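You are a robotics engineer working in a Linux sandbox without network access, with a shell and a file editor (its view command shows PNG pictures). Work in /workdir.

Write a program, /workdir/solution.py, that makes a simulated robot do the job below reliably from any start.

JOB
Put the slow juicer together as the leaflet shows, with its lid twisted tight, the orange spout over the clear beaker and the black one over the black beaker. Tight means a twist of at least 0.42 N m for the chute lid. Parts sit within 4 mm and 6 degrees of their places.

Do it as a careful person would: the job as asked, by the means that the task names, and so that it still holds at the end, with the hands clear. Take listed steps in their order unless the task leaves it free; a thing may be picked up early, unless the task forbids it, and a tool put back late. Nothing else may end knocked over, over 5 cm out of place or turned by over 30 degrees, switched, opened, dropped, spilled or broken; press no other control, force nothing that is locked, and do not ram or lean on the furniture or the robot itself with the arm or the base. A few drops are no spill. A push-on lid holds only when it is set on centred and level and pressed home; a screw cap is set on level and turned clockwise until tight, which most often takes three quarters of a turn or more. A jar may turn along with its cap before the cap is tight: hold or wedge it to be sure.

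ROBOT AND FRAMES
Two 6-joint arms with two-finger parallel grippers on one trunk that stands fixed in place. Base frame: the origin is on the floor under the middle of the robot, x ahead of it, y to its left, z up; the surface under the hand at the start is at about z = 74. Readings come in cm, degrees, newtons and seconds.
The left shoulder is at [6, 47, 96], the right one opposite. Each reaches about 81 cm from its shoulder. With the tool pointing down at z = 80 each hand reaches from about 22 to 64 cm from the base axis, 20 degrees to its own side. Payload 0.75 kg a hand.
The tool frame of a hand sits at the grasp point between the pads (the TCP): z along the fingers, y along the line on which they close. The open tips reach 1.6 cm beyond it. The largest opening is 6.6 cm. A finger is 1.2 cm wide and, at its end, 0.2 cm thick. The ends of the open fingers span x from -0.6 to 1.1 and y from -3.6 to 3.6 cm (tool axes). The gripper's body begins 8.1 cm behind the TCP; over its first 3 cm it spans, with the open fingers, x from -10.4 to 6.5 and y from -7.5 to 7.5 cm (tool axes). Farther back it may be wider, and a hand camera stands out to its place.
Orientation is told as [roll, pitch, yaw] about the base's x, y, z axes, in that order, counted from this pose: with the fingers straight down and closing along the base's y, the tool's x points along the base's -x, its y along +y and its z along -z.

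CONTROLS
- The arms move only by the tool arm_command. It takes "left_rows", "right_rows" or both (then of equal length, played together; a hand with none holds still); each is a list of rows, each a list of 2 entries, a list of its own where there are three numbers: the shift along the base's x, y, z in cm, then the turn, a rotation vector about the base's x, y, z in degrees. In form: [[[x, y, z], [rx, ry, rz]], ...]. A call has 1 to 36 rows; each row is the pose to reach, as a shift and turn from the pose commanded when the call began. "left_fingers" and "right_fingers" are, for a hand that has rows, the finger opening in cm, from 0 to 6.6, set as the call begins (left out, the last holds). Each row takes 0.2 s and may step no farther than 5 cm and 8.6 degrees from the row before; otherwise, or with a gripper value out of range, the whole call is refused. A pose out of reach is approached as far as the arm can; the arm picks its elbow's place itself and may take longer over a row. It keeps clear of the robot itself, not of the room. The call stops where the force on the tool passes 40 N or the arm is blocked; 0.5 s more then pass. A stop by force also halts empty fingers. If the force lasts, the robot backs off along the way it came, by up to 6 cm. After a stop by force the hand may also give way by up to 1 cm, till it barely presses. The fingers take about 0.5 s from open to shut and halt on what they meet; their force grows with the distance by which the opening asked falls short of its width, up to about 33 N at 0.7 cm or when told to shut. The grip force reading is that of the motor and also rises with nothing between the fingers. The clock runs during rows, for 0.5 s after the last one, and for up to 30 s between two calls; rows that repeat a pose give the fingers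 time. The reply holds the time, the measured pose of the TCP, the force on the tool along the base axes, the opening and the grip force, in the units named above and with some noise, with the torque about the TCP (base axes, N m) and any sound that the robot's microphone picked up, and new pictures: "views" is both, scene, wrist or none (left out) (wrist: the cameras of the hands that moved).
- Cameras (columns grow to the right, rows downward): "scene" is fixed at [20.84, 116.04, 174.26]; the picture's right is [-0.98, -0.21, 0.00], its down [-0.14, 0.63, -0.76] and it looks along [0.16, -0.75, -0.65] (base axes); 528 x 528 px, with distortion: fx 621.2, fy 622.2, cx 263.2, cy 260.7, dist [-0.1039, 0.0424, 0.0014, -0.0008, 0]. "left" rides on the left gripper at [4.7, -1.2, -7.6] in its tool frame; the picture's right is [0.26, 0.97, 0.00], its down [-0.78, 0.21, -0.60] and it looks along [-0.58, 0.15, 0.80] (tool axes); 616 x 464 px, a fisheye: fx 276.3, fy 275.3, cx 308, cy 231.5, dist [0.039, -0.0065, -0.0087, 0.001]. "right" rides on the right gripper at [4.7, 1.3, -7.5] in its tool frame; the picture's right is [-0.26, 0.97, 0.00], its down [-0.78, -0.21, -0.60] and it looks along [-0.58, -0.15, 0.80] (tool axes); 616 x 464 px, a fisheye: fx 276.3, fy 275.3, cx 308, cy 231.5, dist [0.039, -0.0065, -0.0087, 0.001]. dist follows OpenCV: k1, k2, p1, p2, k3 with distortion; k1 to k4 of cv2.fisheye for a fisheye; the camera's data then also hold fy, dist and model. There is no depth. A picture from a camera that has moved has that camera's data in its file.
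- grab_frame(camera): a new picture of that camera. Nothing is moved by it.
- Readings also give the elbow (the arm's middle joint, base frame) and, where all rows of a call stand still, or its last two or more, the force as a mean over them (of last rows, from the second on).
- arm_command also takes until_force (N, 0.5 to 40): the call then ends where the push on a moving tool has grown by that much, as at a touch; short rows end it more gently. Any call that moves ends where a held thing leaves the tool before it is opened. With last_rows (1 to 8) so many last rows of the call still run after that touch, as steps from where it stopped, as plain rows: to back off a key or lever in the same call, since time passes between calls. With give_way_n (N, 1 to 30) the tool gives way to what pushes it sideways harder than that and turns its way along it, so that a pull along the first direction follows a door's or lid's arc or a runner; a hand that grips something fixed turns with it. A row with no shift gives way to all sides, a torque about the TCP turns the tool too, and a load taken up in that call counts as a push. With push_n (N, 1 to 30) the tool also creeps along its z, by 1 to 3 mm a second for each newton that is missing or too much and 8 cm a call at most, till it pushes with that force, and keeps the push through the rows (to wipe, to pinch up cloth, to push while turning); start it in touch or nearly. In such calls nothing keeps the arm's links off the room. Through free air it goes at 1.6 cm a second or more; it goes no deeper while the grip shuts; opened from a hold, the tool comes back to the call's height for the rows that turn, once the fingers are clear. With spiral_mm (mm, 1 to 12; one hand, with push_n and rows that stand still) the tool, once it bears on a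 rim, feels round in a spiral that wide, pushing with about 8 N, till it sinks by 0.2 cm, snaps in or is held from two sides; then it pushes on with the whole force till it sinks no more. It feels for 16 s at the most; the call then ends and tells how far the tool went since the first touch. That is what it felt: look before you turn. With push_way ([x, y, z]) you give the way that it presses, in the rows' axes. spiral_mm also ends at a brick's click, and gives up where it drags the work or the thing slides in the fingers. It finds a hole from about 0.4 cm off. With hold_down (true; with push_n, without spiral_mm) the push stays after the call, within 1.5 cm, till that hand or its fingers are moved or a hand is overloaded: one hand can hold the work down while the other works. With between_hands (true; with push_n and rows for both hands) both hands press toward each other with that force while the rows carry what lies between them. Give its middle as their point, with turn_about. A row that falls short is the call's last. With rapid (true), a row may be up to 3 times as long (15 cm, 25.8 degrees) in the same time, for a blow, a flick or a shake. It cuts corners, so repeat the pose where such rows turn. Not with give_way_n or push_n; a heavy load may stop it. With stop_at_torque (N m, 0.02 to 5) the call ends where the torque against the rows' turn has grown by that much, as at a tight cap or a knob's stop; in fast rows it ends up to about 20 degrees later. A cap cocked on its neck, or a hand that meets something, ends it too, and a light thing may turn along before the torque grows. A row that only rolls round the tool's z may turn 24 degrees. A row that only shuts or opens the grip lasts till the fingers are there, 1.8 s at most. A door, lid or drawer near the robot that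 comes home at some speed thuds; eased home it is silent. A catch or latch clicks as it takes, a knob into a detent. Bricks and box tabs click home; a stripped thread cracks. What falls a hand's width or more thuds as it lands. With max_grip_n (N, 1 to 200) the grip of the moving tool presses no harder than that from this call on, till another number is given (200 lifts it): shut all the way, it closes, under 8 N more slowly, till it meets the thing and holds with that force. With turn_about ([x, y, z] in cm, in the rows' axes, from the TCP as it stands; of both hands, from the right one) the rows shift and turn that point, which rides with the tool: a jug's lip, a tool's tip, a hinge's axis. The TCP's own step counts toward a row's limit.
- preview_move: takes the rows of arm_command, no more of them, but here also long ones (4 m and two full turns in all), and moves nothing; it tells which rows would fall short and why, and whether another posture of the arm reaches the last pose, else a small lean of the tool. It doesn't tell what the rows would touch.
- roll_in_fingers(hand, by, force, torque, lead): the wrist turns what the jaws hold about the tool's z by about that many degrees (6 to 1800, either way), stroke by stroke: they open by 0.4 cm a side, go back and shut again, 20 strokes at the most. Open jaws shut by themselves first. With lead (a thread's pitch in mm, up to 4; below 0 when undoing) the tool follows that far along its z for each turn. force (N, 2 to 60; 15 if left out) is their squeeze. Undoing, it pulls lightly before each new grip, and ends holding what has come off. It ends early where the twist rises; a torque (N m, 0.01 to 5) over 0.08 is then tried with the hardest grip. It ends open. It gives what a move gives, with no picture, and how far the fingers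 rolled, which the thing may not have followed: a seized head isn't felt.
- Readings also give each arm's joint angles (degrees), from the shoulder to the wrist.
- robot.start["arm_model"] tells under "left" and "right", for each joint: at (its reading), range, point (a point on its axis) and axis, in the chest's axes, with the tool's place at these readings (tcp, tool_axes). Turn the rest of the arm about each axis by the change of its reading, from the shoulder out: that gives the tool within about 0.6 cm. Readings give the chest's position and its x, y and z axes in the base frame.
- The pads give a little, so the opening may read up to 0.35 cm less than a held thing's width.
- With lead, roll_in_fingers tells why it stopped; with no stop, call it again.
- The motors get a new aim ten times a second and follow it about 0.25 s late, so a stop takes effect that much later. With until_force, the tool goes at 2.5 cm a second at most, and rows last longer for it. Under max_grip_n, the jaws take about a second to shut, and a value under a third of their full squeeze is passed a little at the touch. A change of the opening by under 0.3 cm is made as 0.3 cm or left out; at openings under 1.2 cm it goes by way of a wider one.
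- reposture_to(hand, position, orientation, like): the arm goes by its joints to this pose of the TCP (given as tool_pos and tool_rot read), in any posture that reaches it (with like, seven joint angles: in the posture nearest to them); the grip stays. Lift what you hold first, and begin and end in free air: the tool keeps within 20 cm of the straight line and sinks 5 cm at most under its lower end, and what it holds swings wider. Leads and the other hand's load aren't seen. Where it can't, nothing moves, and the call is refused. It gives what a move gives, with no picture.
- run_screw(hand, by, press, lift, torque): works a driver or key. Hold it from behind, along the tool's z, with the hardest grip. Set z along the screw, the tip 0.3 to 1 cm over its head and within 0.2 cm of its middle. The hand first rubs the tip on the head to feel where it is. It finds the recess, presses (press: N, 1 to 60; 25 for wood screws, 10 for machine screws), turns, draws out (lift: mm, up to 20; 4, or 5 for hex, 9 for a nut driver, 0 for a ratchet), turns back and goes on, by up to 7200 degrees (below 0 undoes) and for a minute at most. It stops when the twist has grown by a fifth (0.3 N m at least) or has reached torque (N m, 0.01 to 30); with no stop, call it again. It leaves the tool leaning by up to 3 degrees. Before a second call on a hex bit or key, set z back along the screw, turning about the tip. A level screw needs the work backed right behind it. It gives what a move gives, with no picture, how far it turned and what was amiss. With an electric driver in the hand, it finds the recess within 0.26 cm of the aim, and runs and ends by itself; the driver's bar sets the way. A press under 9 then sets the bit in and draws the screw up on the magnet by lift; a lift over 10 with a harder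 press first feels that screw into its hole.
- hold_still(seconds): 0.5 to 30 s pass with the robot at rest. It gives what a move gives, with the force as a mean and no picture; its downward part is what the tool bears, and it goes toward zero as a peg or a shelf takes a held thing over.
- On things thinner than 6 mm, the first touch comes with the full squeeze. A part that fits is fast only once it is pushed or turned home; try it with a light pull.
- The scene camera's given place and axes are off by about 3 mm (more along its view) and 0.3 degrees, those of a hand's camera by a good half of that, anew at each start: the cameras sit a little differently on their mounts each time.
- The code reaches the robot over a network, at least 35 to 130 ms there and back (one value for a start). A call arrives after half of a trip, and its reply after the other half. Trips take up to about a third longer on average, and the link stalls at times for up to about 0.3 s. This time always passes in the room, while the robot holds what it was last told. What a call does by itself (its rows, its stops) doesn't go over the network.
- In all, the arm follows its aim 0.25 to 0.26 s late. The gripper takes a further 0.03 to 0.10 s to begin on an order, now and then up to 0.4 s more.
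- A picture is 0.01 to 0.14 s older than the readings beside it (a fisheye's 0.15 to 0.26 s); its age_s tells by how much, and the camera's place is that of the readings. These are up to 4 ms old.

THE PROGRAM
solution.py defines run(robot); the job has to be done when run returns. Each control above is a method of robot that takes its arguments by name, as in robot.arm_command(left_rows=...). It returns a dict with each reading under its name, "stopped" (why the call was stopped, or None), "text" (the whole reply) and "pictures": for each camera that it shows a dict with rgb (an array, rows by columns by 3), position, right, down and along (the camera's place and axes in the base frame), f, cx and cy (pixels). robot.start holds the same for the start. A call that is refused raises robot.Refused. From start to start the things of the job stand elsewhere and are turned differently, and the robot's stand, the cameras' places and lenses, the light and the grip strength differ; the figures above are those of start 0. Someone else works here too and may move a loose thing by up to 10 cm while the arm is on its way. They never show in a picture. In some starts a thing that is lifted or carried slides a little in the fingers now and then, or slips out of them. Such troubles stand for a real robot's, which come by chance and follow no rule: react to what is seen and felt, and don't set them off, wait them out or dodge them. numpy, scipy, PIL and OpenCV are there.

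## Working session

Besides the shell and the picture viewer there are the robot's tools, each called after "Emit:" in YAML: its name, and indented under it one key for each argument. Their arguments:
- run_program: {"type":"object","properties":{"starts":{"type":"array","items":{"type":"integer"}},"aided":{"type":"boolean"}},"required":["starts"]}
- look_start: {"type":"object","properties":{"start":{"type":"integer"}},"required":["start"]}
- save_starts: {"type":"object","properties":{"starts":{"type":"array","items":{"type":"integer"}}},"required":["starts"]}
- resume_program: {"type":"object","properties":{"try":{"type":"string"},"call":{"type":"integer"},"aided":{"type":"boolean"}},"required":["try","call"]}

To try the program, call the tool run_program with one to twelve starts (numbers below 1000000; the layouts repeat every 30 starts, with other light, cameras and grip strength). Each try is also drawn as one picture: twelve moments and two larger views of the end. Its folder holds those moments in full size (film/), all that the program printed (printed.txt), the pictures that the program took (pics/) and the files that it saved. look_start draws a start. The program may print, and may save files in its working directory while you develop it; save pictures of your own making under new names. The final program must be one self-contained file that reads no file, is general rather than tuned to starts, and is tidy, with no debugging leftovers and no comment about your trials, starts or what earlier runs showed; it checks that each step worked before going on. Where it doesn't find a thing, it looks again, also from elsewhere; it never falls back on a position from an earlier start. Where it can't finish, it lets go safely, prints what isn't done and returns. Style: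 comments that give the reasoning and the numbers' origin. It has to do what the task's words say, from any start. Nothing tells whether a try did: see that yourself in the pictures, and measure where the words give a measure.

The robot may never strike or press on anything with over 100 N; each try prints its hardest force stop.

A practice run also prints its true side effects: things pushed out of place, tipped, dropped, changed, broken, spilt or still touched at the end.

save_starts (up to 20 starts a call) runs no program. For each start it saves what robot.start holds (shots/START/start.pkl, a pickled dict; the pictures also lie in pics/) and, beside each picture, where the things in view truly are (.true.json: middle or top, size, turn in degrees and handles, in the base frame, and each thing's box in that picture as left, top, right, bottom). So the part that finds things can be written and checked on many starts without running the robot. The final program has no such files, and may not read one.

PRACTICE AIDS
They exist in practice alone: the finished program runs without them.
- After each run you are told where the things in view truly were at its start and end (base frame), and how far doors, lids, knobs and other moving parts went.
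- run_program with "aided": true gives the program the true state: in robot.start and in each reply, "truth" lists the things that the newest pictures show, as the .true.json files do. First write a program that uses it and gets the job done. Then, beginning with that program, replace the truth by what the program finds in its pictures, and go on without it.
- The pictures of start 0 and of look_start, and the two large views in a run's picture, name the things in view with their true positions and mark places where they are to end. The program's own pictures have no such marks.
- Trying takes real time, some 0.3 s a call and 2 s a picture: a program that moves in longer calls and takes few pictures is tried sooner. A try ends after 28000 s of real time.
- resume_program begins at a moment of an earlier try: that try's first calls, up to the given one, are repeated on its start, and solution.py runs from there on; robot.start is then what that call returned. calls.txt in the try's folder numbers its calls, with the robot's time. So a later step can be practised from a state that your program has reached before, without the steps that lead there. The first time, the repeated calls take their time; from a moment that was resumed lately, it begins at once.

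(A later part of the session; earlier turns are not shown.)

```bash
cd /workdir && cat src/e_world.py
```

```text
# ---------------------------------------------------------------- where things are

TABLE = 74.0
GRID = np.dstack(np.broadcast_arrays(*np.mgrid[16:90:0.6, -70:82:0.6], TABLE))
SURE = 0.8  # a part that is taken for a similar one fits with a quality of 0.7 or so
FLAT = np.array([0, 0, 0.03, 0.2, 0.2, 0])  # how truly a part stands on the table
# The leaflet is an A3 sheet that leans back; its origin is the middle of its foot.
LEAFLET = np.array([(0, -21, 0), (0, 21, 0), (13.5, 21, 26.5), (13.5, -21, 26.5)])


class Thing:
    """A part. Its pose is kept relative to its holder: an arm, the base, or None (the room)."""

    def __init__(self, name, slot):
        self.name, self.shape, self.slot = name, SHAPES[name], slot
        self.holder = self.local = None
        self.trust = 0  # the quality of its last fits


class World:
    """A Kalman filter over the parts' poses and the arms' errors.

    The hands truly lie degrees away from where they are read, nearly as if each joint had a
    fixed offset. Every fitted part tells of these offsets, and of its camera's mounting.
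    """

    def __init__(self, arms):
        self.arms = arms
        slots = (slice(k, k + 6) for k in itertools.count(0, 6))
        self.joints = {arm: next(slots) for arm in arms}
        self.mounts = {arm: next(slots) for arm in arms}
        self.things = {name: Thing(name, next(slots)) for name in SHAPES}
        self.mean = np.zeros(next(slots).start)
        self.cover = np.zeros((len(self.mean),) * 2)
        self.last = {arm: arm.q for arm in arms}
        self.bare = np.zeros(GRID.shape[:2], bool)
        self.leaflet = pose((200, 0, 0))  # out of everyone's way until it is found
        for arm in arms:
            self.loosen(self.joints[arm], [1.2, 1.0, 1.2, 3.0, 2.5, 2.5])
            self.loosen(self.mounts[arm], [0.12, 0.12, 0.15, 0.2, 0.2, 0.2])

    def loosen(self, slot, deviations, pivot=(0, 0, 0)):
        """Adds doubt; that of a thing's turn is about a pivot in its own frame."""
        root = np.diag(np.array(deviations, float))
        root[:3, 3:] = np.radians(np.cross(pivot, root[3:, 3:])).T
        self.cover[slot, slot] += root @ root.T

    def pivot(self, thing):
        """The point about which a thing would turn: between the pads, or else its middle."""
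        if thing.holder in self.arms:
            return apply(inverse(self.frame(thing)) @ self.frame(thing.holder), UP)
        return UP * thing.shape.height / 2

    def put(self, thing, place, deviations, holder=None):
        """Forgets where a thing was and takes it to be at this pose."""
        thing.holder = holder
        thing.local = inverse(self.frame(holder)) @ place
        self.mean[thing.slot] = self.cover[thing.slot] = self.cover[:, thing.slot] = 0
        self.loosen(thing.slot, deviations, self.pivot(thing))

    def jolt(self):
        """A touch may shift the base a little, and the parts on it within their play."""
        base = self.things["base"]
        self.loosen(base.slot, [0.07, 0.07, 0, 0, 0, 0.2])
        for thing in self.known():
            if thing.holder is base:
                self.loosen(thing.slot, [0.05, 0.05, 0.02, 0.2, 0.2, 1], self.pivot(thing))

    def forget(self, thing):
        thing.holder, thing.local, thing.trust = None, None, 0

    def frame(self, what, mean=None):
        """The true pose of a thing or of an arm's tool."""
        mean = self.mean if mean is None else mean
        if what is None:
            return np.eye(4)
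        if what in self.joints:
            return what.forward(what.q + mean[self.joints[what]])
        return self.frame(what.holder, mean) @ what.local @ nudge(mean[what.slot])

    def camera(self, arm, mean=None):
        mean = self.mean if mean is None else mean
        return self.frame(arm, mean) @ arm.mount @ nudge(mean[self.mounts[arm]])

    def joints_for(self, arm, tool):
        """The readings at which the tool truly has this pose, or None."""
        q = arm.backward(tool)
        return None if q is None else q - self.mean[self.joints[arm]]

    def known(self):
        return [thing for thing in self.things.values() if thing.local is not None]

    def drift(self, arm):
        """The offsets change a little with the posture: some 0.3 degrees over a long move."""
        travel = np.abs(arm.q - self.last[arm]).max()
        self.loosen(self.joints[arm], np.full(6, 0.02 + 0.03 * np.sqrt(travel)))
        self.last[arm] = arm.q

    def expect(self, arm, thing):
        """A thing's pose before a camera, and how it changes with the filter's state."""
        def seen(mean):
            return inverse(self.camera(arm, mean)) @ self.frame(thing, mean)

        guess = seen(self.mean)
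        slots, link = [self.mounts[arm], self.joints[arm]], thing
        while isinstance(link, Thing):
            slots, link = slots + [link.slot], link.holder
        change = np.zeros((6, len(self.mean)))
        for k in np.r_[tuple(slots)]:
            mean = self.mean.copy()
            mean[k] += 0.01
            change[:, k] = step_of(inverse(guess) @ seen(mean)) / 0.01
        return guess, change

    def sure(self):
        return [thing for thing in self.known() if thing.holder or thing.trust > SURE]

    def in_the_way(self, arm, thing, guess, among=None):
        """The other things that may hide some of it, with their poses before the camera."""
        def bearing(shape, place):
            middle = apply(place, UP * shape.height / 2)
            size = np.hypot(shape.reach, shape.height / 2) / np.linalg.norm(middle)
            return unit(middle), np.arcsin(min(size, 1))

        back, others = inverse(self.camera(arm)), []
        way, size = bearing(thing.shape, guess)
        for other in self.known() if among is None else among:
            place = back @ self.frame(other)
            other_way, other_size = bearing(other.shape, place)
            if other is not thing and np.arccos(min(way @ other_way, 1)) < size + other_size:
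                others.append((other.shape, place))
        return others

    def match(self, view, thing):
        """Fits a thing where the filter expects it, within its doubt."""
        guess, change = self.expect(view.arm, thing)
        spread = change @ self.cover @ change.T + self.noise(thing, guess)
        if thing.shape.round:
            spread[5] = spread[:, 5] = 0
            spread[5, 5] = 1e-4
        shape = thing.shape
        if thing.name == "seal" and thing.holder is view.arm:  # rubber gives between the pads
            across = self.frame(view.arm)[:3, 1] @ self.frame(thing)[:3, :3]
            squash = 1 - view.arm.width / (2 * shape.radius)
            shape = Stack([(shape, pose(axes=np.eye(3) - squash * np.outer(across, across)))])
        match = Match(view, shape, guess, spread, self.in_the_way(view.arm, thing, guess))
        match.change = change
        return match

    def match_stack(self, view):
        """Fits the base with all that is on it, which brings the single fits near enough."""
        base = self.things["base"]
        parts = [thing for thing in self.known() if thing.holder is base]
        if not parts:
            return
        guess, change = self.expect(view.arm, base)
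        back, camera = inverse(self.frame(base)), inverse(self.camera(view.arm))
        stack = Stack([(thing.shape, back @ self.frame(thing)) for thing in [base, *parts]])
        others = [(thing.shape, camera @ self.frame(thing)) for thing in self.known()
                  if thing is not base and thing not in parts]
        noise = np.diag([0.12, 0.12, 0.12, 0.5, 0.5, 1]) ** 2
        fit = Match(view, stack, guess, change @ self.cover @ change.T + noise, others)
        if fit.holds():
            self.update(change, noise, fit)

    def regain(self, view, thing, first):
        """Fits a thing that may have slid in the fingers or got stuck on its way down, from
        many guesses; the auger's go all round. Keeps the best if it clearly beats the first."""
        if thing.holder is None:
            wide = FLAT + [0.4, 0.4, 0, 0, 0, 6]
        else:
            wide = np.array([0.4, 0.4, 0.7, 8, 8, 8])
        place, pivot = self.frame(thing), pose(self.pivot(thing))
        before = thing.local, self.mean.copy(), self.cover.copy()
        dice, best = np.random.default_rng(0), (first.close * first.holds() + 0.02, None, first)
        for k in range(16):
            step = wide * dice.standard_normal(6) * (k % 2)
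            guess = place @ pivot @ nudge(step) @ inverse(pivot)
            if thing.shape.bead:
                guess = guess @ pose(axes=about_z(k // 2 * 45 + k % 2 * 22))
            self.put(thing, guess, np.r_[0.7 * wide[:5], 1.5 * wide[5]], thing.holder)
            fit = self.match(view, thing)
            if fit.holds() and fit.close > best[0]:
                best = fit.close, (thing.local, self.mean.copy(), self.cover.copy()), fit
        thing.local, self.mean, self.cover = best[1] or before
        return best[2]

    @staticmethod
    def noise(thing, guess):
        """What a fit is off by at best: half a pixel sideways, and in range what half a pixel
        and 0.1 mm make of the part's apparent size (the lens has 276 px to the radian)."""
        eye = inverse(guess)[:3, 3] - UP * thing.shape.height / 2
        pixel = np.linalg.norm(eye) / 276
        noise = np.diag(np.repeat([0.02 + pixel / 2, 0.3 + 25 * pixel / thing.shape.reach], 3)) ** 2
        noise[:3, :3] += np.outer(eye, eye) * ((0.01 + pixel / 2) / thing.shape.radius) ** 2
        return noise

    def learn(self, thing, match):
        self.update(match.change, self.noise(thing, match.guess), match)

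    def update(self, change, noise, match):
        """The filter's update, in information form since a fit may leave some ways open."""
        spread = change @ self.cover @ change.T + noise
        gain = self.cover @ change.T @ np.linalg.inv(np.eye(6) + match.weight @ spread)
        self.mean = self.mean + gain @ match.pull
        cover = self.cover - gain @ match.weight @ change @ self.cover
        self.cover = (cover + cover.T) / 2

    def apart(self, thing, points):
        """How far points lie from a thing, seen from above."""
        place = self.frame(thing)
        return np.min([np.linalg.norm((points - apply(place, (x, 0, 0)))[..., :2], axis=-1) - radius
                       for x, radius, _ in thing.shape.bulk], axis=0)

    def candidates(self, view, thing):
        """The few places on the table at which a thing's colour shows best."""
        back = inverse(self.camera(view.arm))
        colour, points = thing.shape.mark
        around = circle(thing.shape.radius + 1.3, points[:, 2].mean(), 16)
        near = view.share_of(colour, apply(back, GRID[:, :, None] + points[::6]))[0] > 0.3
        inside, shown = view.share_of(colour, apply(back, GRID[near][:, None] + points))
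        outside = view.share_of(colour, apply(back, GRID[near][:, None] + around))[0]
        worth = np.zeros(near.shape)
        worth[near] = (inside - 0.8 * outside) * (shown > 0.6)
        worth = cv2.GaussianBlur(worth, (0, 0), 0.7)
        for other in self.sure():
            if other is not thing and other.holder not in self.arms:
                worth[self.apart(other, GRID) < thing.shape.radius / 2] = 0
        peaks = (worth == maximum_filter(worth, 7)) & (worth > 0.25)
        return [back @ pose(place) for place in GRID[peaks][np.argsort(-worth[peaks])[:5]]]

    def turnings(self, view, thing, guess):
        """The turns of a guess that are worth trying, and by how much each may be off."""
        now = heading((self.camera(view.arm) @ guess)[:, 0])
        if thing.name == "base":  # it faces the robot, with the juice to the right
            return np.arange(-126, -50, 18) - now, 7
        if not thing.shape.keys:
            return ([0], 0.01) if thing.shape.round else ([0, 120, 240], 30)
        turns = np.arange(0, 360, 6)
        worth = np.array([sum(np.prod(view.share_of(
            colour, apply(guess @ pose(axes=about_z(a)), key[:, :3])))
            for colour, key in thing.shape.keys) for a in turns])
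        best = heading(sum(toward(a) for a in turns[worth > worth.max() - 0.15]))
        return best + np.array([-15, 0, 15]), 7

    def spot(self, view, thing):
        """The best fit of a thing anywhere on the table in this picture, or None."""
        def fitted(guess, doubt):
            # The colour places it to a cm across the view; the camera's pose may be degrees
            # off, which also makes the range doubtful by some per cent.
            eye = inverse(guess)[:3, 3]
            spread = np.diag([0.7, 0.7, 0.7, 3, 3, doubt]) ** 2
            spread[:3, :3] += np.outer(eye, eye) * 0.05**2
            others = self.in_the_way(view.arm, thing, guess, self.sure())
            return Match(view, thing.shape, guess, spread, others)

        fits = []
        for guess in self.candidates(view, thing):
            for _ in range(2):
                turns, doubt = self.turnings(view, thing, guess)
                fit = max((fitted(guess @ pose(axes=about_z(angle)), doubt) for angle in turns),
                          key=lambda match: match.close)
                guess = fit.pose
            fits.append(fit)
        return max(fits, key=Match.likeness, default=None)

    def adopt(self, view, thing, fit):
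        """Takes a thing to stand on the table where it was spotted, unless another one fits
        there better; one that fits worse was taken for it. Tells whether it did."""
        camera = self.camera(view.arm)
        place = camera @ fit.pose
        ray = place[:3, 3] - camera[:3, 3]
        foot = camera[:3, 3] + ray * (TABLE - camera[2, 3]) / ray[2]
        rivals = [other for other in self.known() if other is not thing and other.holder is None
                  and self.apart(other, foot) < thing.shape.radius / 2]
        if any(other.trust > fit.quality() - 0.05 for other in [thing, *rivals]):
            return False
        for other in rivals:
            self.forget(other)
        self.put(thing, pose(foot, about_z(heading(place[:, 0]))), FLAT + [3, 3, 0, 0, 0, 5])
        fit.guess, fit.change = self.expect(view.arm, thing)
        fit.pull = fit.weight @ step_of(inverse(fit.guess) @ fit.pose)
        self.learn(thing, fit)
        thing.trust = fit.quality()
        return True

    def read(self, view, focus=None):
        """Learns from all known things that show, with most care from one of them, and looks
        for those that are missing or in doubt. Gives the things that it saw."""
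        self.drift(view.arm)
        self.match_stack(view)
        fits = {}
        for thing in sorted(self.known(), key=lambda t: (t is focus, -t.shape.reach)):
            if thing.holder in self.arms and thing.holder is not view.arm:
                continue
            fit = self.match(view, thing)
            good = 1 if thing.shape.bead else 0.68 if thing.holder in self.arms else 0.85
            if thing is focus and fit.quality() < good:
                fit = self.regain(view, thing, fit)
            if fit.holds():
                self.learn(thing, fit)
                fits[thing] = fit
            if fit.shown > 0.6 or thing is focus:
                thing.trust = fit.holds() * ((thing.trust or fit.quality()) + fit.quality()) / 2
        missed = [thing for thing in self.things.values() if thing not in self.sure()]
        while missed:
            # The likest first: it then keeps a similar part from being taken for it.
            found = {thing: self.spot(view, thing) for thing in missed}
            found = {t: fit for t, fit in found.items() if fit and fit.likeness() > 0.56}
            missed = sorted(found, key=lambda thing: found[thing].likeness())
            if missed:
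                thing = missed.pop()
                if self.adopt(view, thing, found[thing]):
                    fits[thing] = found[thing]
        self.map_table(view)
        return {thing: fit for thing, fit in fits.items() if thing.local is not None}

    def map_table(self, view):
        """Notes where bare table shows."""
        view.back = inverse(self.camera(view.arm))
        self.bare |= view.at(view.colours, view.project(apply(view.back, GRID))) == TOP

    def place_leaflet(self, views):
        """Takes the leaflet to stand where its outline meets most edges, behind the base."""
        outline = np.vstack([line(a, b)[3::6, :6] for a, b in zip(LEAFLET, np.roll(LEAFLET, 1, 0))])
        spots = np.mgrid[8:34:0.8, -20:45:0.8, :1].reshape(3, -1).T
        spots += self.frame(self.things["base"])[:3, 3]
        best = -np.inf
        for axes in map(about_z, range(-18, 19, 2)):
            points, worth = spots[:, None] + outline[:, :3] @ axes.T, 0
            for view in views:
                pixels, ahead = (view.project(apply(view.back, points + step))
                                 for step in (0, 0.1 * outline[:, 3:] @ axes.T))
                near = 1 / (1 + (view.gap(pixels, (ahead - pixels)[..., ::-1] * [1, -1]) / 4) ** 2)
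                worth += (view.at(view.free, pixels) * (near - 0.4)).sum(1)
            if worth.max() > best:
                best, self.leaflet = worth.max(), pose(spots[worth.argmax()], axes)
```

```bash
cd /workdir && cat src/f_plan.py src/g_hand.py src/dbg.py
```

```text
# ---------------------------------------------------------------- grips and free space

class Grip:
    """How a part is held, and where it belongs on the base.

    seat: its place in the base's frame; on: the part that centres it
    depth: how far under its top the fingers reach
    width: its thickness there; gap: the opening with which the fingers come and go
    wall: the radius of the wall that they pinch; without it they take it across
    entry: how far over its seat it first meets the things around it
    drop: how far over its seat it is let go, where the fingers can't follow it down
    turn: the least turn after which it fits its seat again
    slack: up to this height it counts as down; caught on something, it would stand higher
    """

    def __init__(self, seat, depth, width, gap, tilts, entry,
                 on="base", wall=0, drop=0, turn=1, slack=0.5, force=200):
        self.seat, self.depth, self.width, self.gap = pose(seat), depth, width, gap
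        self.tilts, self.entry, self.on, self.wall = tilts, entry, on, wall
        self.drop, self.turn, self.slack, self.force = drop, turn, slack, force

    def holds(self, shape):
        """The tool's poses on the part, for a hand that comes along the part's x."""
        for tilt in self.tilts:
            # The part of a finger below the top is centred on the line of touch. Its end
            # is 0.9 cm wide, and its lower edge rises 11 degrees less than the tool's axis.
            depth = self.depth if self.wall else 0.7 * self.depth
            behind = min(depth * np.tan(np.radians(tilt + 11)), 9 if self.wall else 2.8)
            ahead = 0.9 * np.cos(np.radians(tilt))
            sag = ((behind + ahead) / 2) ** 2 / (2 * self.wall) if self.wall else 0
            axes = tool_axes(0, tilt)
            for side in (-1, 1) if self.wall else (0,):
                corner = [(behind - ahead) / 2, side * (self.wall - sag / 2),
                          shape.height - self.depth]
                yield pose(corner - axes @ [0.8, 0, 1.65], axes)


class ConeGrip(Grip):
    """The funnel's wall slopes at 45 degrees, so the fingers close across it at that angle."""

    def holds(self, shape):
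        for roll in (-90, 90):
            axes = tool_axes(0, 45) @ about_z(roll)
            rim = np.array([-self.wall, 0, shape.height - 0.1])
            yield pose(rim + axes @ [-0.25, 0, self.depth - 1.65], axes)


STEEP = (10, 20, 30, 38, 45, 51, 56)
# In the leaflet's order. Heights: the tray's seats at 1.0, the chamber's floor 0.3 over the
# deck and its rim 7.5, the lid's chute 5.7 over that rim.
GRIPS = {
    "pulp beaker": Grip((-SEAT, 0, 1.2), 2.5, 5.8, OPEN, STEEP[1:], entry=0.6, slack=0.3),
    "juice beaker": Grip((SEAT, 0, 1.2), 2.5, 5.8, OPEN, STEEP[1:], entry=0.6, slack=0.3),
    "seal": Grip((0, 0, DECK), 0.75, 3.0, 4.8, STEEP[:5], entry=4.0, force=5),
    "chamber": Grip((0, 0, DECK), 2.0, 0.3, 2.4, STEEP, entry=4.0, wall=4.85, turn=360),
    "cage": Grip((0, 0, DECK + 0.4), 0.95, 0.4, 2.0, STEEP, entry=7.3, on="chamber", wall=4.32,
                 drop=1.9),
    "strainer": Grip((0, 0, DECK + 0.4), 0.95, 0.3, 2.0, STEEP, entry=7.3, wall=3.83, drop=1.4),
    "auger": Grip((0, 0, DECK + 0.95), 1.3, 1.5, 3.4, STEEP, entry=6.7, turn=60, slack=0.8),
    "lid": Grip((0, 0, DECK + 7.0), 4.9, 4.8, OPEN, STEEP, entry=1.2, on="chamber", slack=0.3),
    "funnel": ConeGrip((0, 0, DECK + 12.0), 1.7, 0.3, 2.0, (), entry=1.7, on="lid", wall=4.4),
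    "pusher": Grip((0, 0, DECK + 8.75), 1.7, 2.7, 4.4, STEEP, entry=6.8, on="lid"),
}
BACK = 7.0  # the hand looks at a part from this far back along the fingers


def backed(tool, distance):
    return shifted(tool, -distance * tool[:3, 2])


def matched(place, hold, planned, turn):
    """The tool's pose at a hold on a part, turned about the part's axis, by a multiple of a
    turn, as near as it goes to a planned pose."""
    spin = wrap(heading(planned[:, 1]) - heading((place @ hold)[:, 1]))
    return place @ pose(axes=about_z(turn * round(spin / turn))) @ hold


class Space:
    """What one hand, with what it holds, has to keep clear of. All is told in balls (hand)
    and upright cylinders (things)."""

    def __init__(self, world, arm, opening, held=None, absent=(), touch=()):
        """held: a shape and its pose in the tool's frame; touch: things that the finger tips
        and the held part may come to, as they then may to the table."""
        self.world, self.arm = world, arm
        levels = np.array([1.7, 0, -1.6, -3.3, -4.4, -5.5, -7])
        fingers = np.hstack([finger_sections(opening, side, levels) for side in (-1, 1)])
        near = fingers[:2].reshape(-1, 3)
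        if held:
            near = np.r_[near, apply(held[1], held[0].skin)]
        # The gripper's rail, its two cameras and its body, within the given outer measures.
        body = [(x, y, -8.4, 1.4) for x in (-1.3, 1.3) for y in np.linspace(-6.3, 6.3, 7)]
        body += [(5.0, 1.2 * arm.sign, -8.8, 2.0), (-8.0, 0, -11.5, 3.0), (-4.5, 0, -12, 3.0),
                 (0, 0, -13, 4.2), (0, 0, -17, 4.2), (0, 0, -21, 4.2)]
        points = np.r_[near, fingers[2:].reshape(-1, 3)]
        self.balls = np.r_[np.c_[points, np.zeros(len(points))], body]
        self.radii = np.r_[self.balls[:, 3], [4.0] * 4]
        self.near = (np.arange(len(self.radii)) < len(near)) & bool(touch)
        columns = [(*apply(world.frame(thing), (x, 0, top)), radius, thing in touch)
                   for thing in world.known()
                   if thing.holder not in world.arms and thing not in absent
                   for x, radius, top in thing.shape.bulk]
        self.columns = np.array(columns or [(0, 0, 0, 0, 0)])
        self.spared = self.near[:, None] & (self.columns[:, 4] > 0)
        self.from_leaflet = inverse(world.leaflet)

    def clearance(self, q):
        """The least distance at these joint readings; below 0 something would touch."""
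        elbow, wrist, axes = self.arm.links(q + self.world.mean[self.world.joints[self.arm]])
        points = np.r_[self.balls[:, :3] @ axes.T + wrist + HAND * axes[:, 2],
                       np.linspace(wrist, elbow, 5)[1:]]
        x, y, z = points.T
        cx, cy, top, radius, _ = self.columns.T
        things = np.maximum(np.hypot(x[:, None] - cx, y[:, None] - cy) - radius, z[:, None] - top)
        platform = np.maximum(x - 18, z - 85)  # the one that the robot stands on
        # The leaflet with its stand is a wedge, taken larger by the 1.5 cm that it may be off.
        behind, aside, up = apply(self.from_leaflet, points).T
        leaflet = np.max([0.45 * up - 0.89 * (behind + 1.5), up - 27.5, abs(aside) - 22.5], axis=0)
        apart = np.min([np.where(self.spared, 99, things).min(1), platform, leaflet,
                        np.where(self.near, 99, z - TABLE)], axis=0)
        return (apart - self.radii).min()

    def cost(self, tools):
        """How awkward it is to pass through these poses; infinite where it can't be done."""
        postures = [self.world.joints_for(self.arm, tool) for tool in tools]
        room = min(self.arm.room(q) for q in postures)
        if room < 0:
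            return np.inf
        clearance = min(self.clearance(q) for q in postures)
        if clearance < 0.3:
            return np.inf
        return (max(0, 3 - room / 5) ** 2 + 2 * max(0, 2.0 - clearance) ** 2
                + (((postures[0][3:] - [0, 65, 0]) / [60, 45, 150]) ** 2).sum())

    def route(self, start, goal):
        """Postures from one to another, a row apart, over whatever is between them."""
        def raised(q, up, back):
            tool = self.arm.forward(q)
            way = unit((tool[:3, 3] - self.arm.shoulder) * [1, 1, 0])
            return self.arm.backward(shifted(tool, up * UP - back * way))

        margin = min(2.5, self.clearance(start) - 0.2, self.clearance(goal) - 0.2)
        high = [self.arm.forward(q)[2, 3] for q in (start, goal)]
        best = (-np.inf, None)
        for over, back in itertools.product((None, 0, 4, 8, 13, 19, 26), (0, 6, -6, 14)):
            ways = [start, goal]
            if over is not None:
                ways[1:1] = [raised(q, max(high) + over - z, back) for q, z in zip(ways, high)]
            if (over is None and back) or any(self.arm.room(q) < -2 for q in ways[1:-1]):
                continue
            path = self.arm.paced(ways)
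            least = min(self.clearance(q) for q in path)
            if least >= margin:
                return path
            best = max(best, (least, path), key=lambda pair: pair[0])
        if best[0] < min(margin, 0.5):
            raise Trouble("no free way for the %s hand" % self.arm.side)
        return best[1]


class Leg:
    """One carry: an arm takes a thing with the tool at `hold` on it and sets it down at a
    `spot` on the table or, without one, on its seat; `taking` and `setting` are the tool's
    planned poses."""

    def __init__(self, cost, arm=None, hold=None, taking=None, setting=None, spot=None):
        self.cost, self.arm, self.hold, self.spot = cost, arm, hold, spot
        self.taking, self.setting = taking, setting


class Planner:
    """Chooses arm, tilt and directions. The hand keeps its tilt from taking a part to setting
    it down, so that the part stays upright; a round part may arrive turned any way."""

    TURNS = [pose(axes=about_z(angle)) for angle in range(0, 360, 10)]

    def __init__(self, world):
        self.world, self.base = world, world.things["base"]

    def seat(self, thing):
        grip = GRIPS[thing.name]
        base, on = self.world.frame(self.base), self.world.things[grip.on]
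        off = apply(inverse(base) @ self.world.frame(on), UP * on.shape.height)
        return base @ shifted(grip.seat, off * [1, 1, 0])

    def space(self, arm, thing, seated):
        """The room for the fingers about a thing; on the stack they work close to the rest."""
        touch = [thing]
        if seated and "beaker" not in thing.name:
            touch += [t for t in self.world.known() if self.base in (t, t.holder)
                      and "beaker" not in t.name]
        return Space(self.world, arm, GRIPS[thing.name].gap, absent=[thing], touch=touch)

    def holds(self, thing):
        return [(arm, hold) for arm in self.world.arms
                for hold in GRIPS[thing.name].holds(thing.shape)]

    def as_held(self, thing):
        """The one hold of a thing that is in a hand already, and the costs of taking it so."""
        hold = inverse(self.world.frame(thing)) @ self.world.frame(thing.holder)
        return [(thing.holder, hold)], np.where(np.arange(len(self.TURNS)), np.inf, 0)[None]

    def costs(self, thing, holds, place, seated):
        """The cost of each hold at a place, for each turn of the hand about the part's axis."""
        grip = GRIPS[thing.name]
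        lift = UP * (grip.entry - grip.drop + 1.5 if seated else 3.0)
        spaces = {arm: self.space(arm, thing, seated) for arm in self.world.arms}
        costs = np.array([[spaces[arm].cost([tool, backed(tool, BACK), shifted(tool, lift)])
                           for tool in (place @ spin @ hold for spin in self.TURNS)]
                          for arm, hold in holds])
        if seated and thing.shape.bead:  # the auger may have to be turned 30 degrees either way
            costs += np.mean([np.roll(np.minimum(costs, 40), k, 1) for k in range(-3, 4)], 0)
        return costs + [[((150 - lean(hold)) / 25) ** 2] for _, hold in holds]

    def join(self, thing, holds, place, first, goal, second, spot=None):
        """The best leg from a place to a goal, given the costs at both; it may cost infinity."""
        total = first[:, :, None] + second[:, None, :]
        if thing.shape.keys:
            total = np.where(np.eye(len(self.TURNS)), total, np.inf)
        k, i, j = np.unravel_index(total.argmin(), total.shape)
        arm, hold = holds[k]
        return Leg(total[k, i, j], arm, self.TURNS[i] @ hold, place @ self.TURNS[i] @ hold,
                   goal @ self.TURNS[j] @ hold, spot)

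    def free_spots(self, thing):
        """Bare places on the table with room for a thing, the roomiest and handiest first."""
        bare = self.world.bare.copy()
        here = np.linalg.norm(GRID - self.world.frame(thing)[:3, 3], axis=2)
        bare |= here < thing.shape.reach + 1
        room = 0.6 * cv2.distanceTransform(np.pad(bare, 1).astype(np.uint8), cv2.DIST_L2, 5)[1:-1, 1:-1]
        for other in self.world.known():
            if other is not thing:
                room = np.minimum(room, self.world.apart(other, GRID))
        far = np.max([np.linalg.norm(GRID - arm.shoulder, axis=2) for arm in self.world.arms], 0)
        spare = room - thing.shape.reach
        worth = np.where((spare > 1.5) & (GRID[..., 0] > 26), np.minimum(spare, 6) - 0.25 * far, -np.inf)
        while np.isfinite(worth.max()):
            spot = GRID[np.unravel_index(worth.argmax(), worth.shape)]
            worth[np.linalg.norm(GRID - spot, axis=2) < 6] = -np.inf
            yield spot

    def next_leg(self, thing):
        """Straight to its seat if a hand can; else to a place on the table from which one can."""
        place = self.world.frame(thing)
        seat = shifted(self.seat(thing), UP * GRIPS[thing.name].drop)
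        fresh = holds = self.holds(thing)
        last = setting = self.costs(thing, fresh, seat, True)
        if thing.holder in self.world.arms:
            holds, taking = self.as_held(thing)
            setting = self.costs(thing, holds, seat, True)
        else:
            taking = self.costs(thing, holds, place, thing.holder is self.base)
        best = self.join(thing, holds, place, taking, seat, setting)
        cost = best.cost - 10  # a second carry is worth avoiding
        for middle in itertools.islice(self.free_spots(thing), 8):
            if cost < 6:
                break
            leaving = self.costs(thing, fresh, pose(middle), False)
            coming = leaving if holds is fresh else self.costs(thing, holds, pose(middle), False)
            for k in range(0, len(self.TURNS), 2) if thing.shape.keys else (0,):
                spot = pose(middle) @ self.TURNS[k]
                first = self.join(thing, holds, place, taking, spot, np.roll(coming, -k, 1), spot)
                second = self.join(thing, fresh, spot, np.roll(leaving, -k, 1), seat, last)
                if first.cost + second.cost < cost:
                    best, cost = first, first.cost + second.cost
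        if not np.isfinite(best.cost):
            raise Trouble("no hand can bring the %s to its place" % thing.name)
        return best

    def way_out(self, thing):
        """A leg on which the thing in a hand is set down on the table."""
        holds, _ = self.as_held(thing)
        for middle in self.free_spots(thing):
            setting = self.costs(thing, holds, pose(middle), False)
            k = setting.argmin()
            if setting[0, k] < 12:
                spot = pose(middle) @ self.TURNS[k]
                return Leg(0, thing.holder, setting=spot @ holds[0][1], spot=spot)
        raise Trouble("there is no room for the %s" % thing.name)

    def stroke(self, lid):
        """A leg that turns the seated lid clockwise, as far as goes well, and by how much."""
        place, holds = pose(self.world.frame(lid)[:3, 3]), self.holds(lid)
        costs = self.costs(lid, holds, place, True)
        arcs = np.array([np.max([np.roll(costs, k, 1) for k in range(n + 1)], 0) - 1.2 * n
                         for n in range(2, 9)])
        n, k, i = np.unravel_index(arcs.argmin(), arcs.shape)
        if not np.isfinite(arcs[n, k, i]):
            raise Trouble("no hand can turn the lid")
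        arm, hold = holds[k]
        return Leg(arcs[n, k, i], arm, hold, place @ self.TURNS[i] @ hold), 10 * (n + 2)


# ---------------------------------------------------------------- moving and looking

class Hand:
    """An arm in terms of true poses, as the filter knows them."""

    def __init__(self, arm, world):
        self.arm, self.world = arm, world

    @property
    def tool(self):
        return self.world.frame(self.arm)

    @property
    def held(self):
        return next((t for t in self.world.known() if t.holder is self.arm), None)

    def in_hand(self):
        return inverse(self.tool) @ self.world.frame(self.held)

    def space(self, **exceptions):
        held = self.held and (self.held.shape, self.in_hand())
        return Space(self.world, self.arm, self.arm.width if held else OPEN, held, **exceptions)

    def posture(self, tool):
        q = self.world.joints_for(self.arm, tool)
        if self.arm.room(q) < -9:
            raise Trouble("the %s hand can't reach there" % self.arm.side)
        return q

    def play(self, path, **options):
        reason = self.arm.follow(path, **options)
        if reason:
            raise Trouble("the %s hand did not get there: %s" % (self.arm.side, reason))

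    def travel(self, tool, **options):
        """Goes to a pose through free space."""
        self.play(self.space().route(self.arm.q, self.posture(tool)), **options)

    def line(self, tool, pace=1.5):
        """Postures along a straight line, so many cm apart, the last step shorter."""
        start = self.tool
        step = step_of(inverse(start) @ tool)
        rows = int(max(np.linalg.norm(step[:3]) / pace, np.linalg.norm(step[3:]) / 4)) + 1
        shares = np.r_[np.arange(1, rows + 1) / (rows + 0.3), 1] if rows > 1 else [1]
        return [self.posture(start @ nudge(share * step)) for share in shares]

    def straight(self, tool, pace=1.5, **options):
        self.play(self.line(tool, pace), **options)

    def miss(self, tool, point):
        """From where a point of the tool is to where it would be at this pose."""
        return apply(tool, point) - apply(self.tool, point)

    def step(self, tool, point, **options):
        self.play([self.arm.short_step(self.posture(tool), point)], lead=0.85, **options)

    def settle(self, tool, within, point=(0, 0, 1)):
        """Friction leaves the hand a mm or three off; small steps take up the rest."""
        for _ in range(5):
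            if np.linalg.norm(self.miss(tool, point) * [1, 1, 0.5]) < within:
                break
            self.step(tool, point, touching=True)

    def fingers(self, opening, **options):
        self.arm.follow([self.arm.q], fingers=opening, **options)

    def look(self, focus=None):
        """Whether a thing, or the one in the hand, was seen. A picture is up to 0.26 s old,
        so the hand first stands still for longer."""
        self.arm.wait(0.5)
        picture = self.arm.robot.grab_frame(camera=self.arm.side)["pictures"][self.arm.side]
        self.view, focus = View(picture, self.arm), focus or self.held
        if self.held:
            self.world.loosen(self.held.slot, [0.1] * 3 + [1.5] * 3, self.world.pivot(self.held))
        return focus in self.world.read(self.view, focus)

    def sight(self, tool, thing):
        """How well a thing would show from a pose: its edges in sight, the nearer the better."""
        now, self.arm.q = self.arm.q, self.posture(tool)
        place = inverse(self.world.camera(self.arm)) @ self.world.frame(thing)
        others = self.world.in_the_way(self.arm, thing, place)
        self.arm.q = now
        edges = self.view.in_sight(thing.shape, place, others)[0]
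        return np.sqrt(len(edges)) / np.linalg.norm(place[:3, 3])

    def vantage(self, tool, thing):
        """The pose near a given one from which a thing shows best, past what the hand holds."""
        ahead, space = unit(tool[:3, 2] * [1, 1, 0]), self.space()
        shifts = [aside * np.cross(UP, ahead) - back * ahead + up * UP for aside, back, up
                  in itertools.product((-10, -6, -3, 0, 3, 6, 10), (0, 3, 7), (0, 4))]
        worth = [self.sight(shifted(tool, shift), thing) * (1 - 0.025 * np.linalg.norm(shift))
                 if space.cost([shifted(tool, shift)]) < 12 else 0 for shift in shifts]
        return shifted(tool, shifts[np.argmax(worth)]) if max(worth) else tool

    def park(self):
        out = -self.arm.sign
        if np.linalg.norm(self.tool[:3, 3] - [30, out * 50, 108]) > 5:
            self.travel(pose([30, out * 50, 108], tool_axes(0, 0)))


# ================= development hooks
import pickle, traceback
np.set_printoptions(precision=2, suppress=True, linewidth=200, floatmode='fixed')
TN={'juice beaker':'juice beaker','pulp beaker':'pulp beaker','seal':'shaft seal','chamber':'juicing chamber','cage':'wiper cage','strainer':'strainer cone','auger':'auger','funnel':'feed funnel','pusher':'food pusher','lid':'chute lid','base':'slow juicer base'}
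class Spy:
    def __init__(s, robot):
        s.r=robot; s.start=robot.start; s.Refused=robot.Refused; s.n=0; s.truth={t['name']:t for t in robot.start.get('truth',[])}; s.now={}; s.t=0
    def __getattr__(s, name):
        def call(**kw):
            rep=getattr(s.r,name)(**kw); s.n+=1; s.t=rep.get('t',s.t); s.last=rep
            if rep.get('stopped'): print('  [%d] STOPPED'%s.n, rep['stopped'])
            for k in rep:
                if 'reach' in k or 'sound' in k or 'hear' in k: print('  [%d] NOTE'%s.n,k,rep[k])
            if name=='grab_frame':
                s.picture=rep['pictures'][kw['camera']]; s.now={t['name']:t for t in rep.get('truth',[])}; s.truth.update(s.now)
            return rep
        return call
def freeze(world):
    name=lambda h: None if h is None else getattr(h,'side',None) or h.name
    return dict(mean=world.mean.copy(),cover=world.cover.copy(),bare=np.packbits(world.bare),q={a.side:(a.q.copy(),a.width,a.lag.copy(),a.mount,world.last[a]) for a in world.arms},things={n:(name(t.holder),t.local) for n,t in world.things.items()},trust={n:t.trust for n,t in world.things.items()})
def thaw(world,st):
    arms={a.side:a for a in world.arms}; world.mean=st['mean'].copy(); world.cover=st['cover'].copy(); world.bare=np.unpackbits(st['bare'])[:world.bare.size].reshape(world.bare.shape)>0
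    for s,(q,w,lag,mount,last) in st['q'].items(): a=arms[s]; a.q,a.width,a.lag,a.mount=q,w,lag,mount; world.last[a]=last
    for n,(h,l) in st['things'].items(): world.things[n].holder=arms.get(h) or world.things.get(h); world.things[n].local=l; world.things[n].trust=st.get('trust',{}).get(n,.9*(l is not None))
def true_foot(spy,n):
    t=spy.truth.get(TN[n]); return None if t is None else np.array(t['centre'])
FOCUS=[None]
_read=World.read
def read(self,view,focus=None):
    spy=view.arm.robot; st=freeze(self); fits=_read(self,view,focus)
    if isinstance(spy,Spy) and spy.n:
        pickle.dump(dict(state=st,side=view.arm.side,picture=spy.picture,truth=spy.now,asked=focus and focus.name,focus=FOCUS[0]),open('look%03d.pkl'%spy.n,'wb'))
        out='  [%d] t%.0f look %s:'%(spy.n,spy.t,view.arm.side[0])+' '.join('%s%.0f/%.0f'%(t.name[:4],100*f.share,100*f.sharp) for t,f in fits.items() if t.holder is not None or t.name in('base',FOCUS[0]))
        th=self.things.get(FOCUS[0]); b=self.things['base']
        if th is not None and th.local is not None and b.local is not None:
            mid=lambda t:apply(self.frame(t),UP*t.shape.height/2)
            rel=mid(th)-mid(b); out+=' | rel %s lean %.1f'%(rel+UP*6.75,lean(self.frame(th)))
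            if TN[th.name] in spy.now and TN['base'] in spy.truth:
                t=spy.now[TN[th.name]]; out+=' err %s truelean %s'%(rel-(np.array(t['centre'])-true_foot(spy,'base')),t['tilt'])
                if not th.shape.round: out+=' yaw %.1f/%s'%(heading(self.frame(th)[:,0]),t['yaw'])
            if th.holder is view.arm: out+=' w%.2f'%view.arm.width
            if FOCUS[0]=='lid' and 'juicing chamber' in spy.now: c=spy.now['juicing chamber']; out+=' | cham %s y%s t%s est y%.1f lid %s y%s'%(c['centre'],c['yaw'],c['tilt'],heading(self.frame(self.things['chamber'])[:,0]),spy.truth['chute lid']['centre'],spy.truth['chute lid']['yaw'])
        print(out)
    return fits
World.read=read
_next=Planner.next_leg
def next_leg(self,thing):
    leg=_next(self,thing); FOCUS[0]=thing.name; t0,t1=leg.taking,leg.setting
    print('== [%d] %s: %s tilt %d az %d>%d cost %.1f %s'%(leg.arm.robot.n,thing.name,leg.arm.side,round(180-lean(t0)),heading(t0[:,2]),heading(t1[:,2]),leg.cost,'' if leg.spot is None else leg.spot[:2,3]))
    pickle.dump(dict(freeze(self.world),truth=leg.arm.robot.truth),open('state%03d.pkl'%leg.arm.robot.n,'wb'))
    return leg
Planner.next_leg=next_leg

MOVES=[]
_follow=Arm.follow
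def follow(self,path,fingers=None,lead=1.0,**kw):
    q0,l0,s0=self.q.copy(),self.lag.copy(),self.strain.copy(); r=_follow(self,path,fingers,lead,**kw)
    pickle.dump(dict(n=self.robot.n,side=self.side,q0=q0,lag0=l0,strain0=s0,path=np.array(path),lead=lead,lag1=self.lag.copy(),strain1=self.strain.copy(),q=self.q.copy(),force=self.force,torque=self.torque,width=self.width,grip=self.squeeze,stopped=r,short=False,kw=kw),open('moves.pkl','ab'))
    if kw.get('press'): print('    [%d] press %.0f az %.1f z %.2f F %s T %s w%.2f'%(self.robot.n,kw['press'],heading(self.forward(self.q)[:,2]),self.forward(self.q)[2,3],self.force,self.torque,self.width))
    return r
Arm.follow=follow
def resumed(robot,run,call):
    spy=Spy(robot); now=robot.start; spy.start=pickle.load(open('/workdir/shots/0/start.pkl','rb')); job=Job(spy); spy.n=call
    st=pickle.load(open('/workdir/runs/%s/state%03d.pkl'%(run,call),'rb')); thaw(job.world,st); spy.truth=st.get('truth',{})
    job.active=min(job.hands.values(),key=lambda h:abs(h.tool[1,3]))
    return job

_lower=Job.lower
def lower(self,leg,lowest,aside):
    hand=self.active; log=[]; step=hand.step
    def spy(tool,foot,**kw): step(tool,foot,**kw); m=hand.miss(tool,foot); log.append('%.1f(%.0f,%.0f,%.0f|%.0f)'%(self.height(leg),*(10*m),hand.arm.force[2]))
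    hand.step=spy
    try: _lower(self,leg,lowest,aside)
    finally: del hand.step; print('   [%d] down'%hand.arm.robot.n,aside,' '.join(log),'F',hand.arm.force)
Job.lower=lower
_seated=Job.seated
def seated(self,thing):
    ok=_seated(self,thing); off=self.offset(thing); m=UP*thing.shape.height/2; t=self.active.arm.robot.truth.get(TN[thing.name],{})
    print('   %s %s off %s lean %.1f yaw %.1f | true %s tilt %s yaw %s'%('SEATED' if ok else 'NOT SEATED',thing.name,apply(off,m)-m,lean(off),heading(off[:,0]),t.get('centre'),t.get('tilt'),t.get('yaw'))); return ok
Job.seated=seated
_stroke=Planner.stroke
def stroke(self,lid):
    leg,arc=_stroke(self,lid); print('== [%d] stroke %s tilt %d az %d arc %d cost %.1f'%(leg.arm.robot.n,leg.arm.side,round(180-lean(leg.taking)),heading(leg.taking[:,2]),arc,leg.cost))
    pickle.dump(dict(freeze(self.world),truth=leg.arm.robot.truth),open('state%03d.pkl'%leg.arm.robot.n,'wb')); return leg,arc
Planner.stroke=stroke

_wind=Job.wind_in
def wind_in(self,leg,aside):
    h=self.height(leg); _wind(self,leg,aside); print('   [%d] wind %.1f > %.1f'%(self.active.arm.robot.n,h,self.height(leg)))
Job.wind_in=wind_in
import sys
_run=run
def run(robot):
    out=sys.stdout; sys.stdout=open('log.txt','w',buffering=1); spy=Spy(robot)
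    try: _run(spy)
    except Exception: traceback.print_exc(file=sys.stdout)
    print('END calls %d t %.0f'%(spy.n,spy.t)); sys.stdout=out
    L=open('log.txt').read().split('\n'); print('\n'.join(l[:90] for l in L[-2:]))
```

```bash
cd /workdir && cat ed.py why.py rp.py surv.py | head -120; ls runs | tail -15
```

```text
def edit(f,*pairs):
    s=open(f).read()
    for a,b in zip(pairs[::2],pairs[1::2]):
        assert s.count(a)==1,(f,a,s.count(a))
        s=s.replace(a,b)
    open(f,'w').write(s)
def between(f,a,b,new):
    s=open(f).read(); i=s.index(a); j=s.index(b,i) if b else len(s)
    open(f,'w').write(s[:i]+new+s[j:])
# why.py RUN START name looks... : truth, spot result
from replay import *
d=glob.glob('runs/%s_start%s'%(sys.argv[1],sys.argv[2]))[0]; name=sys.argv[3]; ims=[]; labs=[]
for n in sys.argv[4:]:
    L,W,a,v=load('%s/look%03d.pkl'%(d,int(n))); th=W.things[name]; t=L['truth'].get(TN[name]); W.read(v); m=W.spot(v,th)
    print(n,t and (t['centre'],t['yaw'],t['tilt']),len(W.candidates(v,th)),m and ('%.2f sh %.2f %.2f shown %.2f'%(m.likeness(),m.share,m.sharp,m.shown),(W.camera(a)@m.pose)[:3,3],'%.0f'%heading((W.camera(a)@m.pose)[:,0])))
    ims.append(draw(v,[m] if m else [],S=1,crop=False).crop((60,100,556,464))); labs.append(n)
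mont(ims,'v/a.png',3,1,labels=labs)
# rp.py RUN start:look ...  -> crops with the focus fit
from replay import *
out=[]
for a in sys.argv[2:]:
    s,n=a.split(':'); f=n.endswith('f'); im,lab=show('runs/%s_start%s/look%03d.pkl'%(sys.argv[1],s,int(n.rstrip('f'))),crop=not f,size=330 if not f else 440,S=3); out.append((im,s+':'+lab))
mont([o[0] for o in out],'v/a.png',4 if not f else 3,1,labels=[o[1] for o in out])
from replay import *
from replay import _st
def looks(d):
    if glob.glob(d+'/log.pkl'):
        st,log=pickle.load(open(d+'/log.pkl','rb'))
        return st,[(e['side'],e['q'],e['rep']['pictures'][e['side']],{t['name']:t for t in e['rep']['truth']}) for e in log]
    st=pickle.load(open('shots/%s/start.pkl'%d.split('start')[-1],'rb')); Ls=[pickle.load(open(f,'rb')) for f in sorted(glob.glob(d+'/look*.pkl'))[:8]]
    return st,[(L['side'],L['state']['q'][L['side']][0],L['picture'],L['truth']) for L in Ls]
def replay(d,verbose=False):
    st,seq=looks(d); arms=[Arm(Fake(st),s) for s in('left','right')]; W=World(arms); T={}; t0=time.time()
    seq=[(a.side,a.q,st['pictures'][a.side],{}) for a in arms]+seq
    for i,(side,q,pic,tr) in enumerate(seq):
        T.update(tr); a=arms[side=='right']; a.q=q; v=View(pic,a)
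        if verbose:
            ad=W.adopt
            def adopt(view,th,m):
                ok=ad(view,th,m); print('   ',i,th.name,ok,'%.2f (%.2f %.2f shown %.2f)'%(m.likeness(),m.share,m.sharp,m.shown),(W.camera(a)@m.pose)[:3,3]); return ok
            W.adopt=adopt
        fits=W.read(v)
        if verbose: del W.adopt; print(i,' '.join('%s %.2f'%(t.name,m.quality()) for t,m in fits.items()))
    out=''; E=[]
    for n_,th in W.things.items():
        if TN[n_] not in T: out+=' %s:unseen'%n_; continue
        if th.local is None: out+=' %s:MISSING'%n_; continue
        e=W.frame(th)[:2,3]-T[TN[n_]]['centre'][:2]; E.append(np.linalg.norm(e))
        if E[-1]>2.2: out+=' %s:%s'%(n_,e)
        if th.trust<SURE: out+=' %s trust %.2f'%(n_,th.trust)
        if n_ in('chamber','base'): out+=' %s yaw %.0f'%(n_,wrap(heading(W.frame(th)[:,0])-T[TN[n_]]['yaw']))
    print(d[-7:],'mean %.2f'%np.mean(E),'%.0fs'%(time.time()-t0),out,flush=True); return W,T
if __name__=='__main__':
    for r in sys.argv[1:]:
        for d in sorted(glob.glob('runs/%s*'%r.rstrip('v'))): replay(d,verbose=r.endswith('v'))
015_start42
015_start45
015_start46
016_start45
016_start47
016_start48
016_start49
016_start50
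016_start51
016_start52
016_start53
016_start54
016_start55
016_start56
016_start57
```

```bash
cd /workdir && cat replay.py | head -60; grep -nE "Trying|== \[|Not done" runs/016_start54/log.txt | cut -c1-150; ls runs/016_start54 | tr '\n' ' ' | cut -c1-1500
```

```text
from dev import *
import lib
_src=open('src/dbg.py').read(); exec(_src[_src.index('def freeze'):_src.index('def true_foot')])
_st=pickle.load(open('shots/0/start.pkl','rb'))
def load(f):
    L=pickle.load(open(f,'rb')); arms=[Arm(Fake(_st),s) for s in('left','right')]; W=World(arms); thaw(W,L['state'])
    a=arms[L['side']=='right']; v=View(L['picture'],a); return L,W,a,v
def show(f,names=None,crop=True,size=390,S=2):
    L,W,a,v=load(f); ms=[]; lab=f[-7:-4]
    orig=W.match; seen={}
    def match(view,th,*k,**kw): seen[th]=orig(view,th,*k,**kw); return seen[th]
    W.match=match; fits=W.read(v,W.things.get(L.get('asked',L['focus'])))
    for th,m in seen.items():
        if (names and th.name in names) or (not names and (th.name==L['focus'] or (not crop and m.count>10))):
            m=fits.get(th,m); ms.append(m); lab+=' %s%.0f/%.0f%s'%(th.name[:4],100*m.share,100*m.sharp,'' if th in fits else '!')
    im=draw(v,ms,S=S,crop=crop,pad=25)
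    if not crop: im=im.crop((40*S,130*S,576*S,464*S))
    return fit_size(im,size),lab
if __name__=='__main__':
    d=glob.glob('runs/%s*'%sys.argv[1])[0]; out=[]
    for a in sys.argv[2:]:
        n=int(a.rstrip('f')); out.append(show('%s/look%03d.pkl'%(d,n),crop=not a.endswith('f'),size=520 if any(x.endswith('f') for x in sys.argv[2:]) else 380))
    mont([o[0] for o in out],'v/a.png',3 if out[0][0].width>400 else 4,1,labels=[o[1] for o in out])
9:== [25] pulp beaker: left tilt 30 az -30>-100 cost 1.4 
18:== [57] juice beaker: right tilt 20 az -70>79 cost 1.6 
28:== [87] seal: left tilt 20 az -10>-50 cost 1.9 
31:Trying again: the seal has moved
32:== [96] seal: left tilt 20 az 80>-50 cost 1.5 
41:== [130] chamber: left tilt 20 az -127>-30 cost 1.1 
46:Trying again: the left hand was stopped: stopped in row 5 (left hand): the held thing left the tool; the commanded pose is now the measured one
63:Trying again: the chamber is nowhere to be seen
80:Trying again: the chamber is nowhere to be seen
97:Trying again: the chamber is nowhere to be seen
103:== [319] chamber: left tilt 20 az -111>0 cost 1.1 
114:== [373] cage: right tilt 30 az 10>29 cost 0.6 
123:== [415] strainer: right tilt 30 az -59>69 cost 1.4 
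132:== [456] auger: right tilt 38 az -91>49 cost 2.2 
142:== [503] lid: left tilt 30 az -110>-50 cost 1.2 
151:== [532] stroke left tilt 30 az -10 arc 80 cost -9.2
181:== [579] funnel: left tilt 45 az -80>-90 cost 1.7 
190:== [609] funnel: right tilt 36 az 74>89 cost 1.5 
199:== [639] pusher: left tilt 38 az 30>-50 cost 2.0 
calls.txt film film.png log.txt look003.pkl look006.pkl look009.pkl look012.pkl look016.pkl look019.pkl look022.pkl look025.pkl look029.pkl look032.pkl look037.pkl look040.pkl look043.pkl look057.pkl look061.pkl look064.pkl look069.pkl look072.pkl look075.pkl look082.pkl look087.pkl look091.pkl look094.pkl look099.pkl look102.pkl look107.pkl look110.pkl look113.pkl look130.pkl look133.pkl look136.pkl look141.pkl look147.pkl look150.pkl look153.pkl look156.pkl look160.pkl look163.pkl look166.pkl look169.pkl look173.pkl look176.pkl look179.pkl look182.pkl look186.pkl look189.pkl look192.pkl look195.pkl look200.pkl look203.pkl look206.pkl look209.pkl look213.pkl look216.pkl look219.pkl look222.pkl look226.pkl look229.pkl look232.pkl look235.pkl look239.pkl look242.pkl look245.pkl look248.pkl look253.pkl look256.pkl look259.pkl look262.pkl look266.pkl look269.pkl look272.pkl look275.pkl look279.pkl look282.pkl look285.pkl look288.pkl look292.pkl look295.pkl look298.pkl look301.pkl look306.pkl look309.pkl look312.pkl look315.pkl look319.pkl look322.pkl look325.pkl look335.pkl look338.pkl look341.pkl look357.pkl look373.pkl look377.pkl look380.pkl look386.pkl look389.pkl look392.pkl look415.pkl look418.pkl look421.pkl look426.pkl look429.pkl look432.pkl look456.pkl look459.pkl look462.pkl look472.pkl look475.pkl look478.pkl look503.pkl look507.pkl look510.pkl look515.pkl look518.pkl look521.pkl look532.pkl look535.pkl look538.pkl look561.pkl look579.pkl look582.pkl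 look585.pkl look
```

```bash
cd /workdir && rm -f v/a.png && python why.py 016 54 chamber 147 150 153 156 160 163
```

```text
147 ([47.1, 21.9, 77.7], 159.0, 0) 5 ('0.45 sh 0.75 0.70 shown 0.94', array([47.81, 21.05, 74.02]), '111')
150 ([47.1, 21.9, 77.7], 159.0, 0) 5 ('0.14 sh 0.41 0.24 shown 1.00', array([68.11, 67.97, 72.60]), '-62')
153 ([47.1, 21.9, 77.7], 159.0, 0) 5 ('0.00 sh 0.48 0.40 shown 0.67', array([69.32, 68.47, 70.37]), '-2')
156 ([47.1, 21.9, 77.7], 159.0, 0) 5 ('0.30 sh 0.75 0.60 shown 0.70', array([47.80, 20.98, 73.76]), '136')
160 ([47.1, 21.9, 77.7], 159.0, 0) 5 ('0.27 sh 0.59 0.36 shown 0.90', array([72.81, 32.97, 77.57]), '128')
163 ([47.1, 21.9, 77.7], 159.0, 0) 5 ('0.02 sh 0.26 0.20 shown 1.00', array([ 74.49, -60.80,  79.24]), '165')
```

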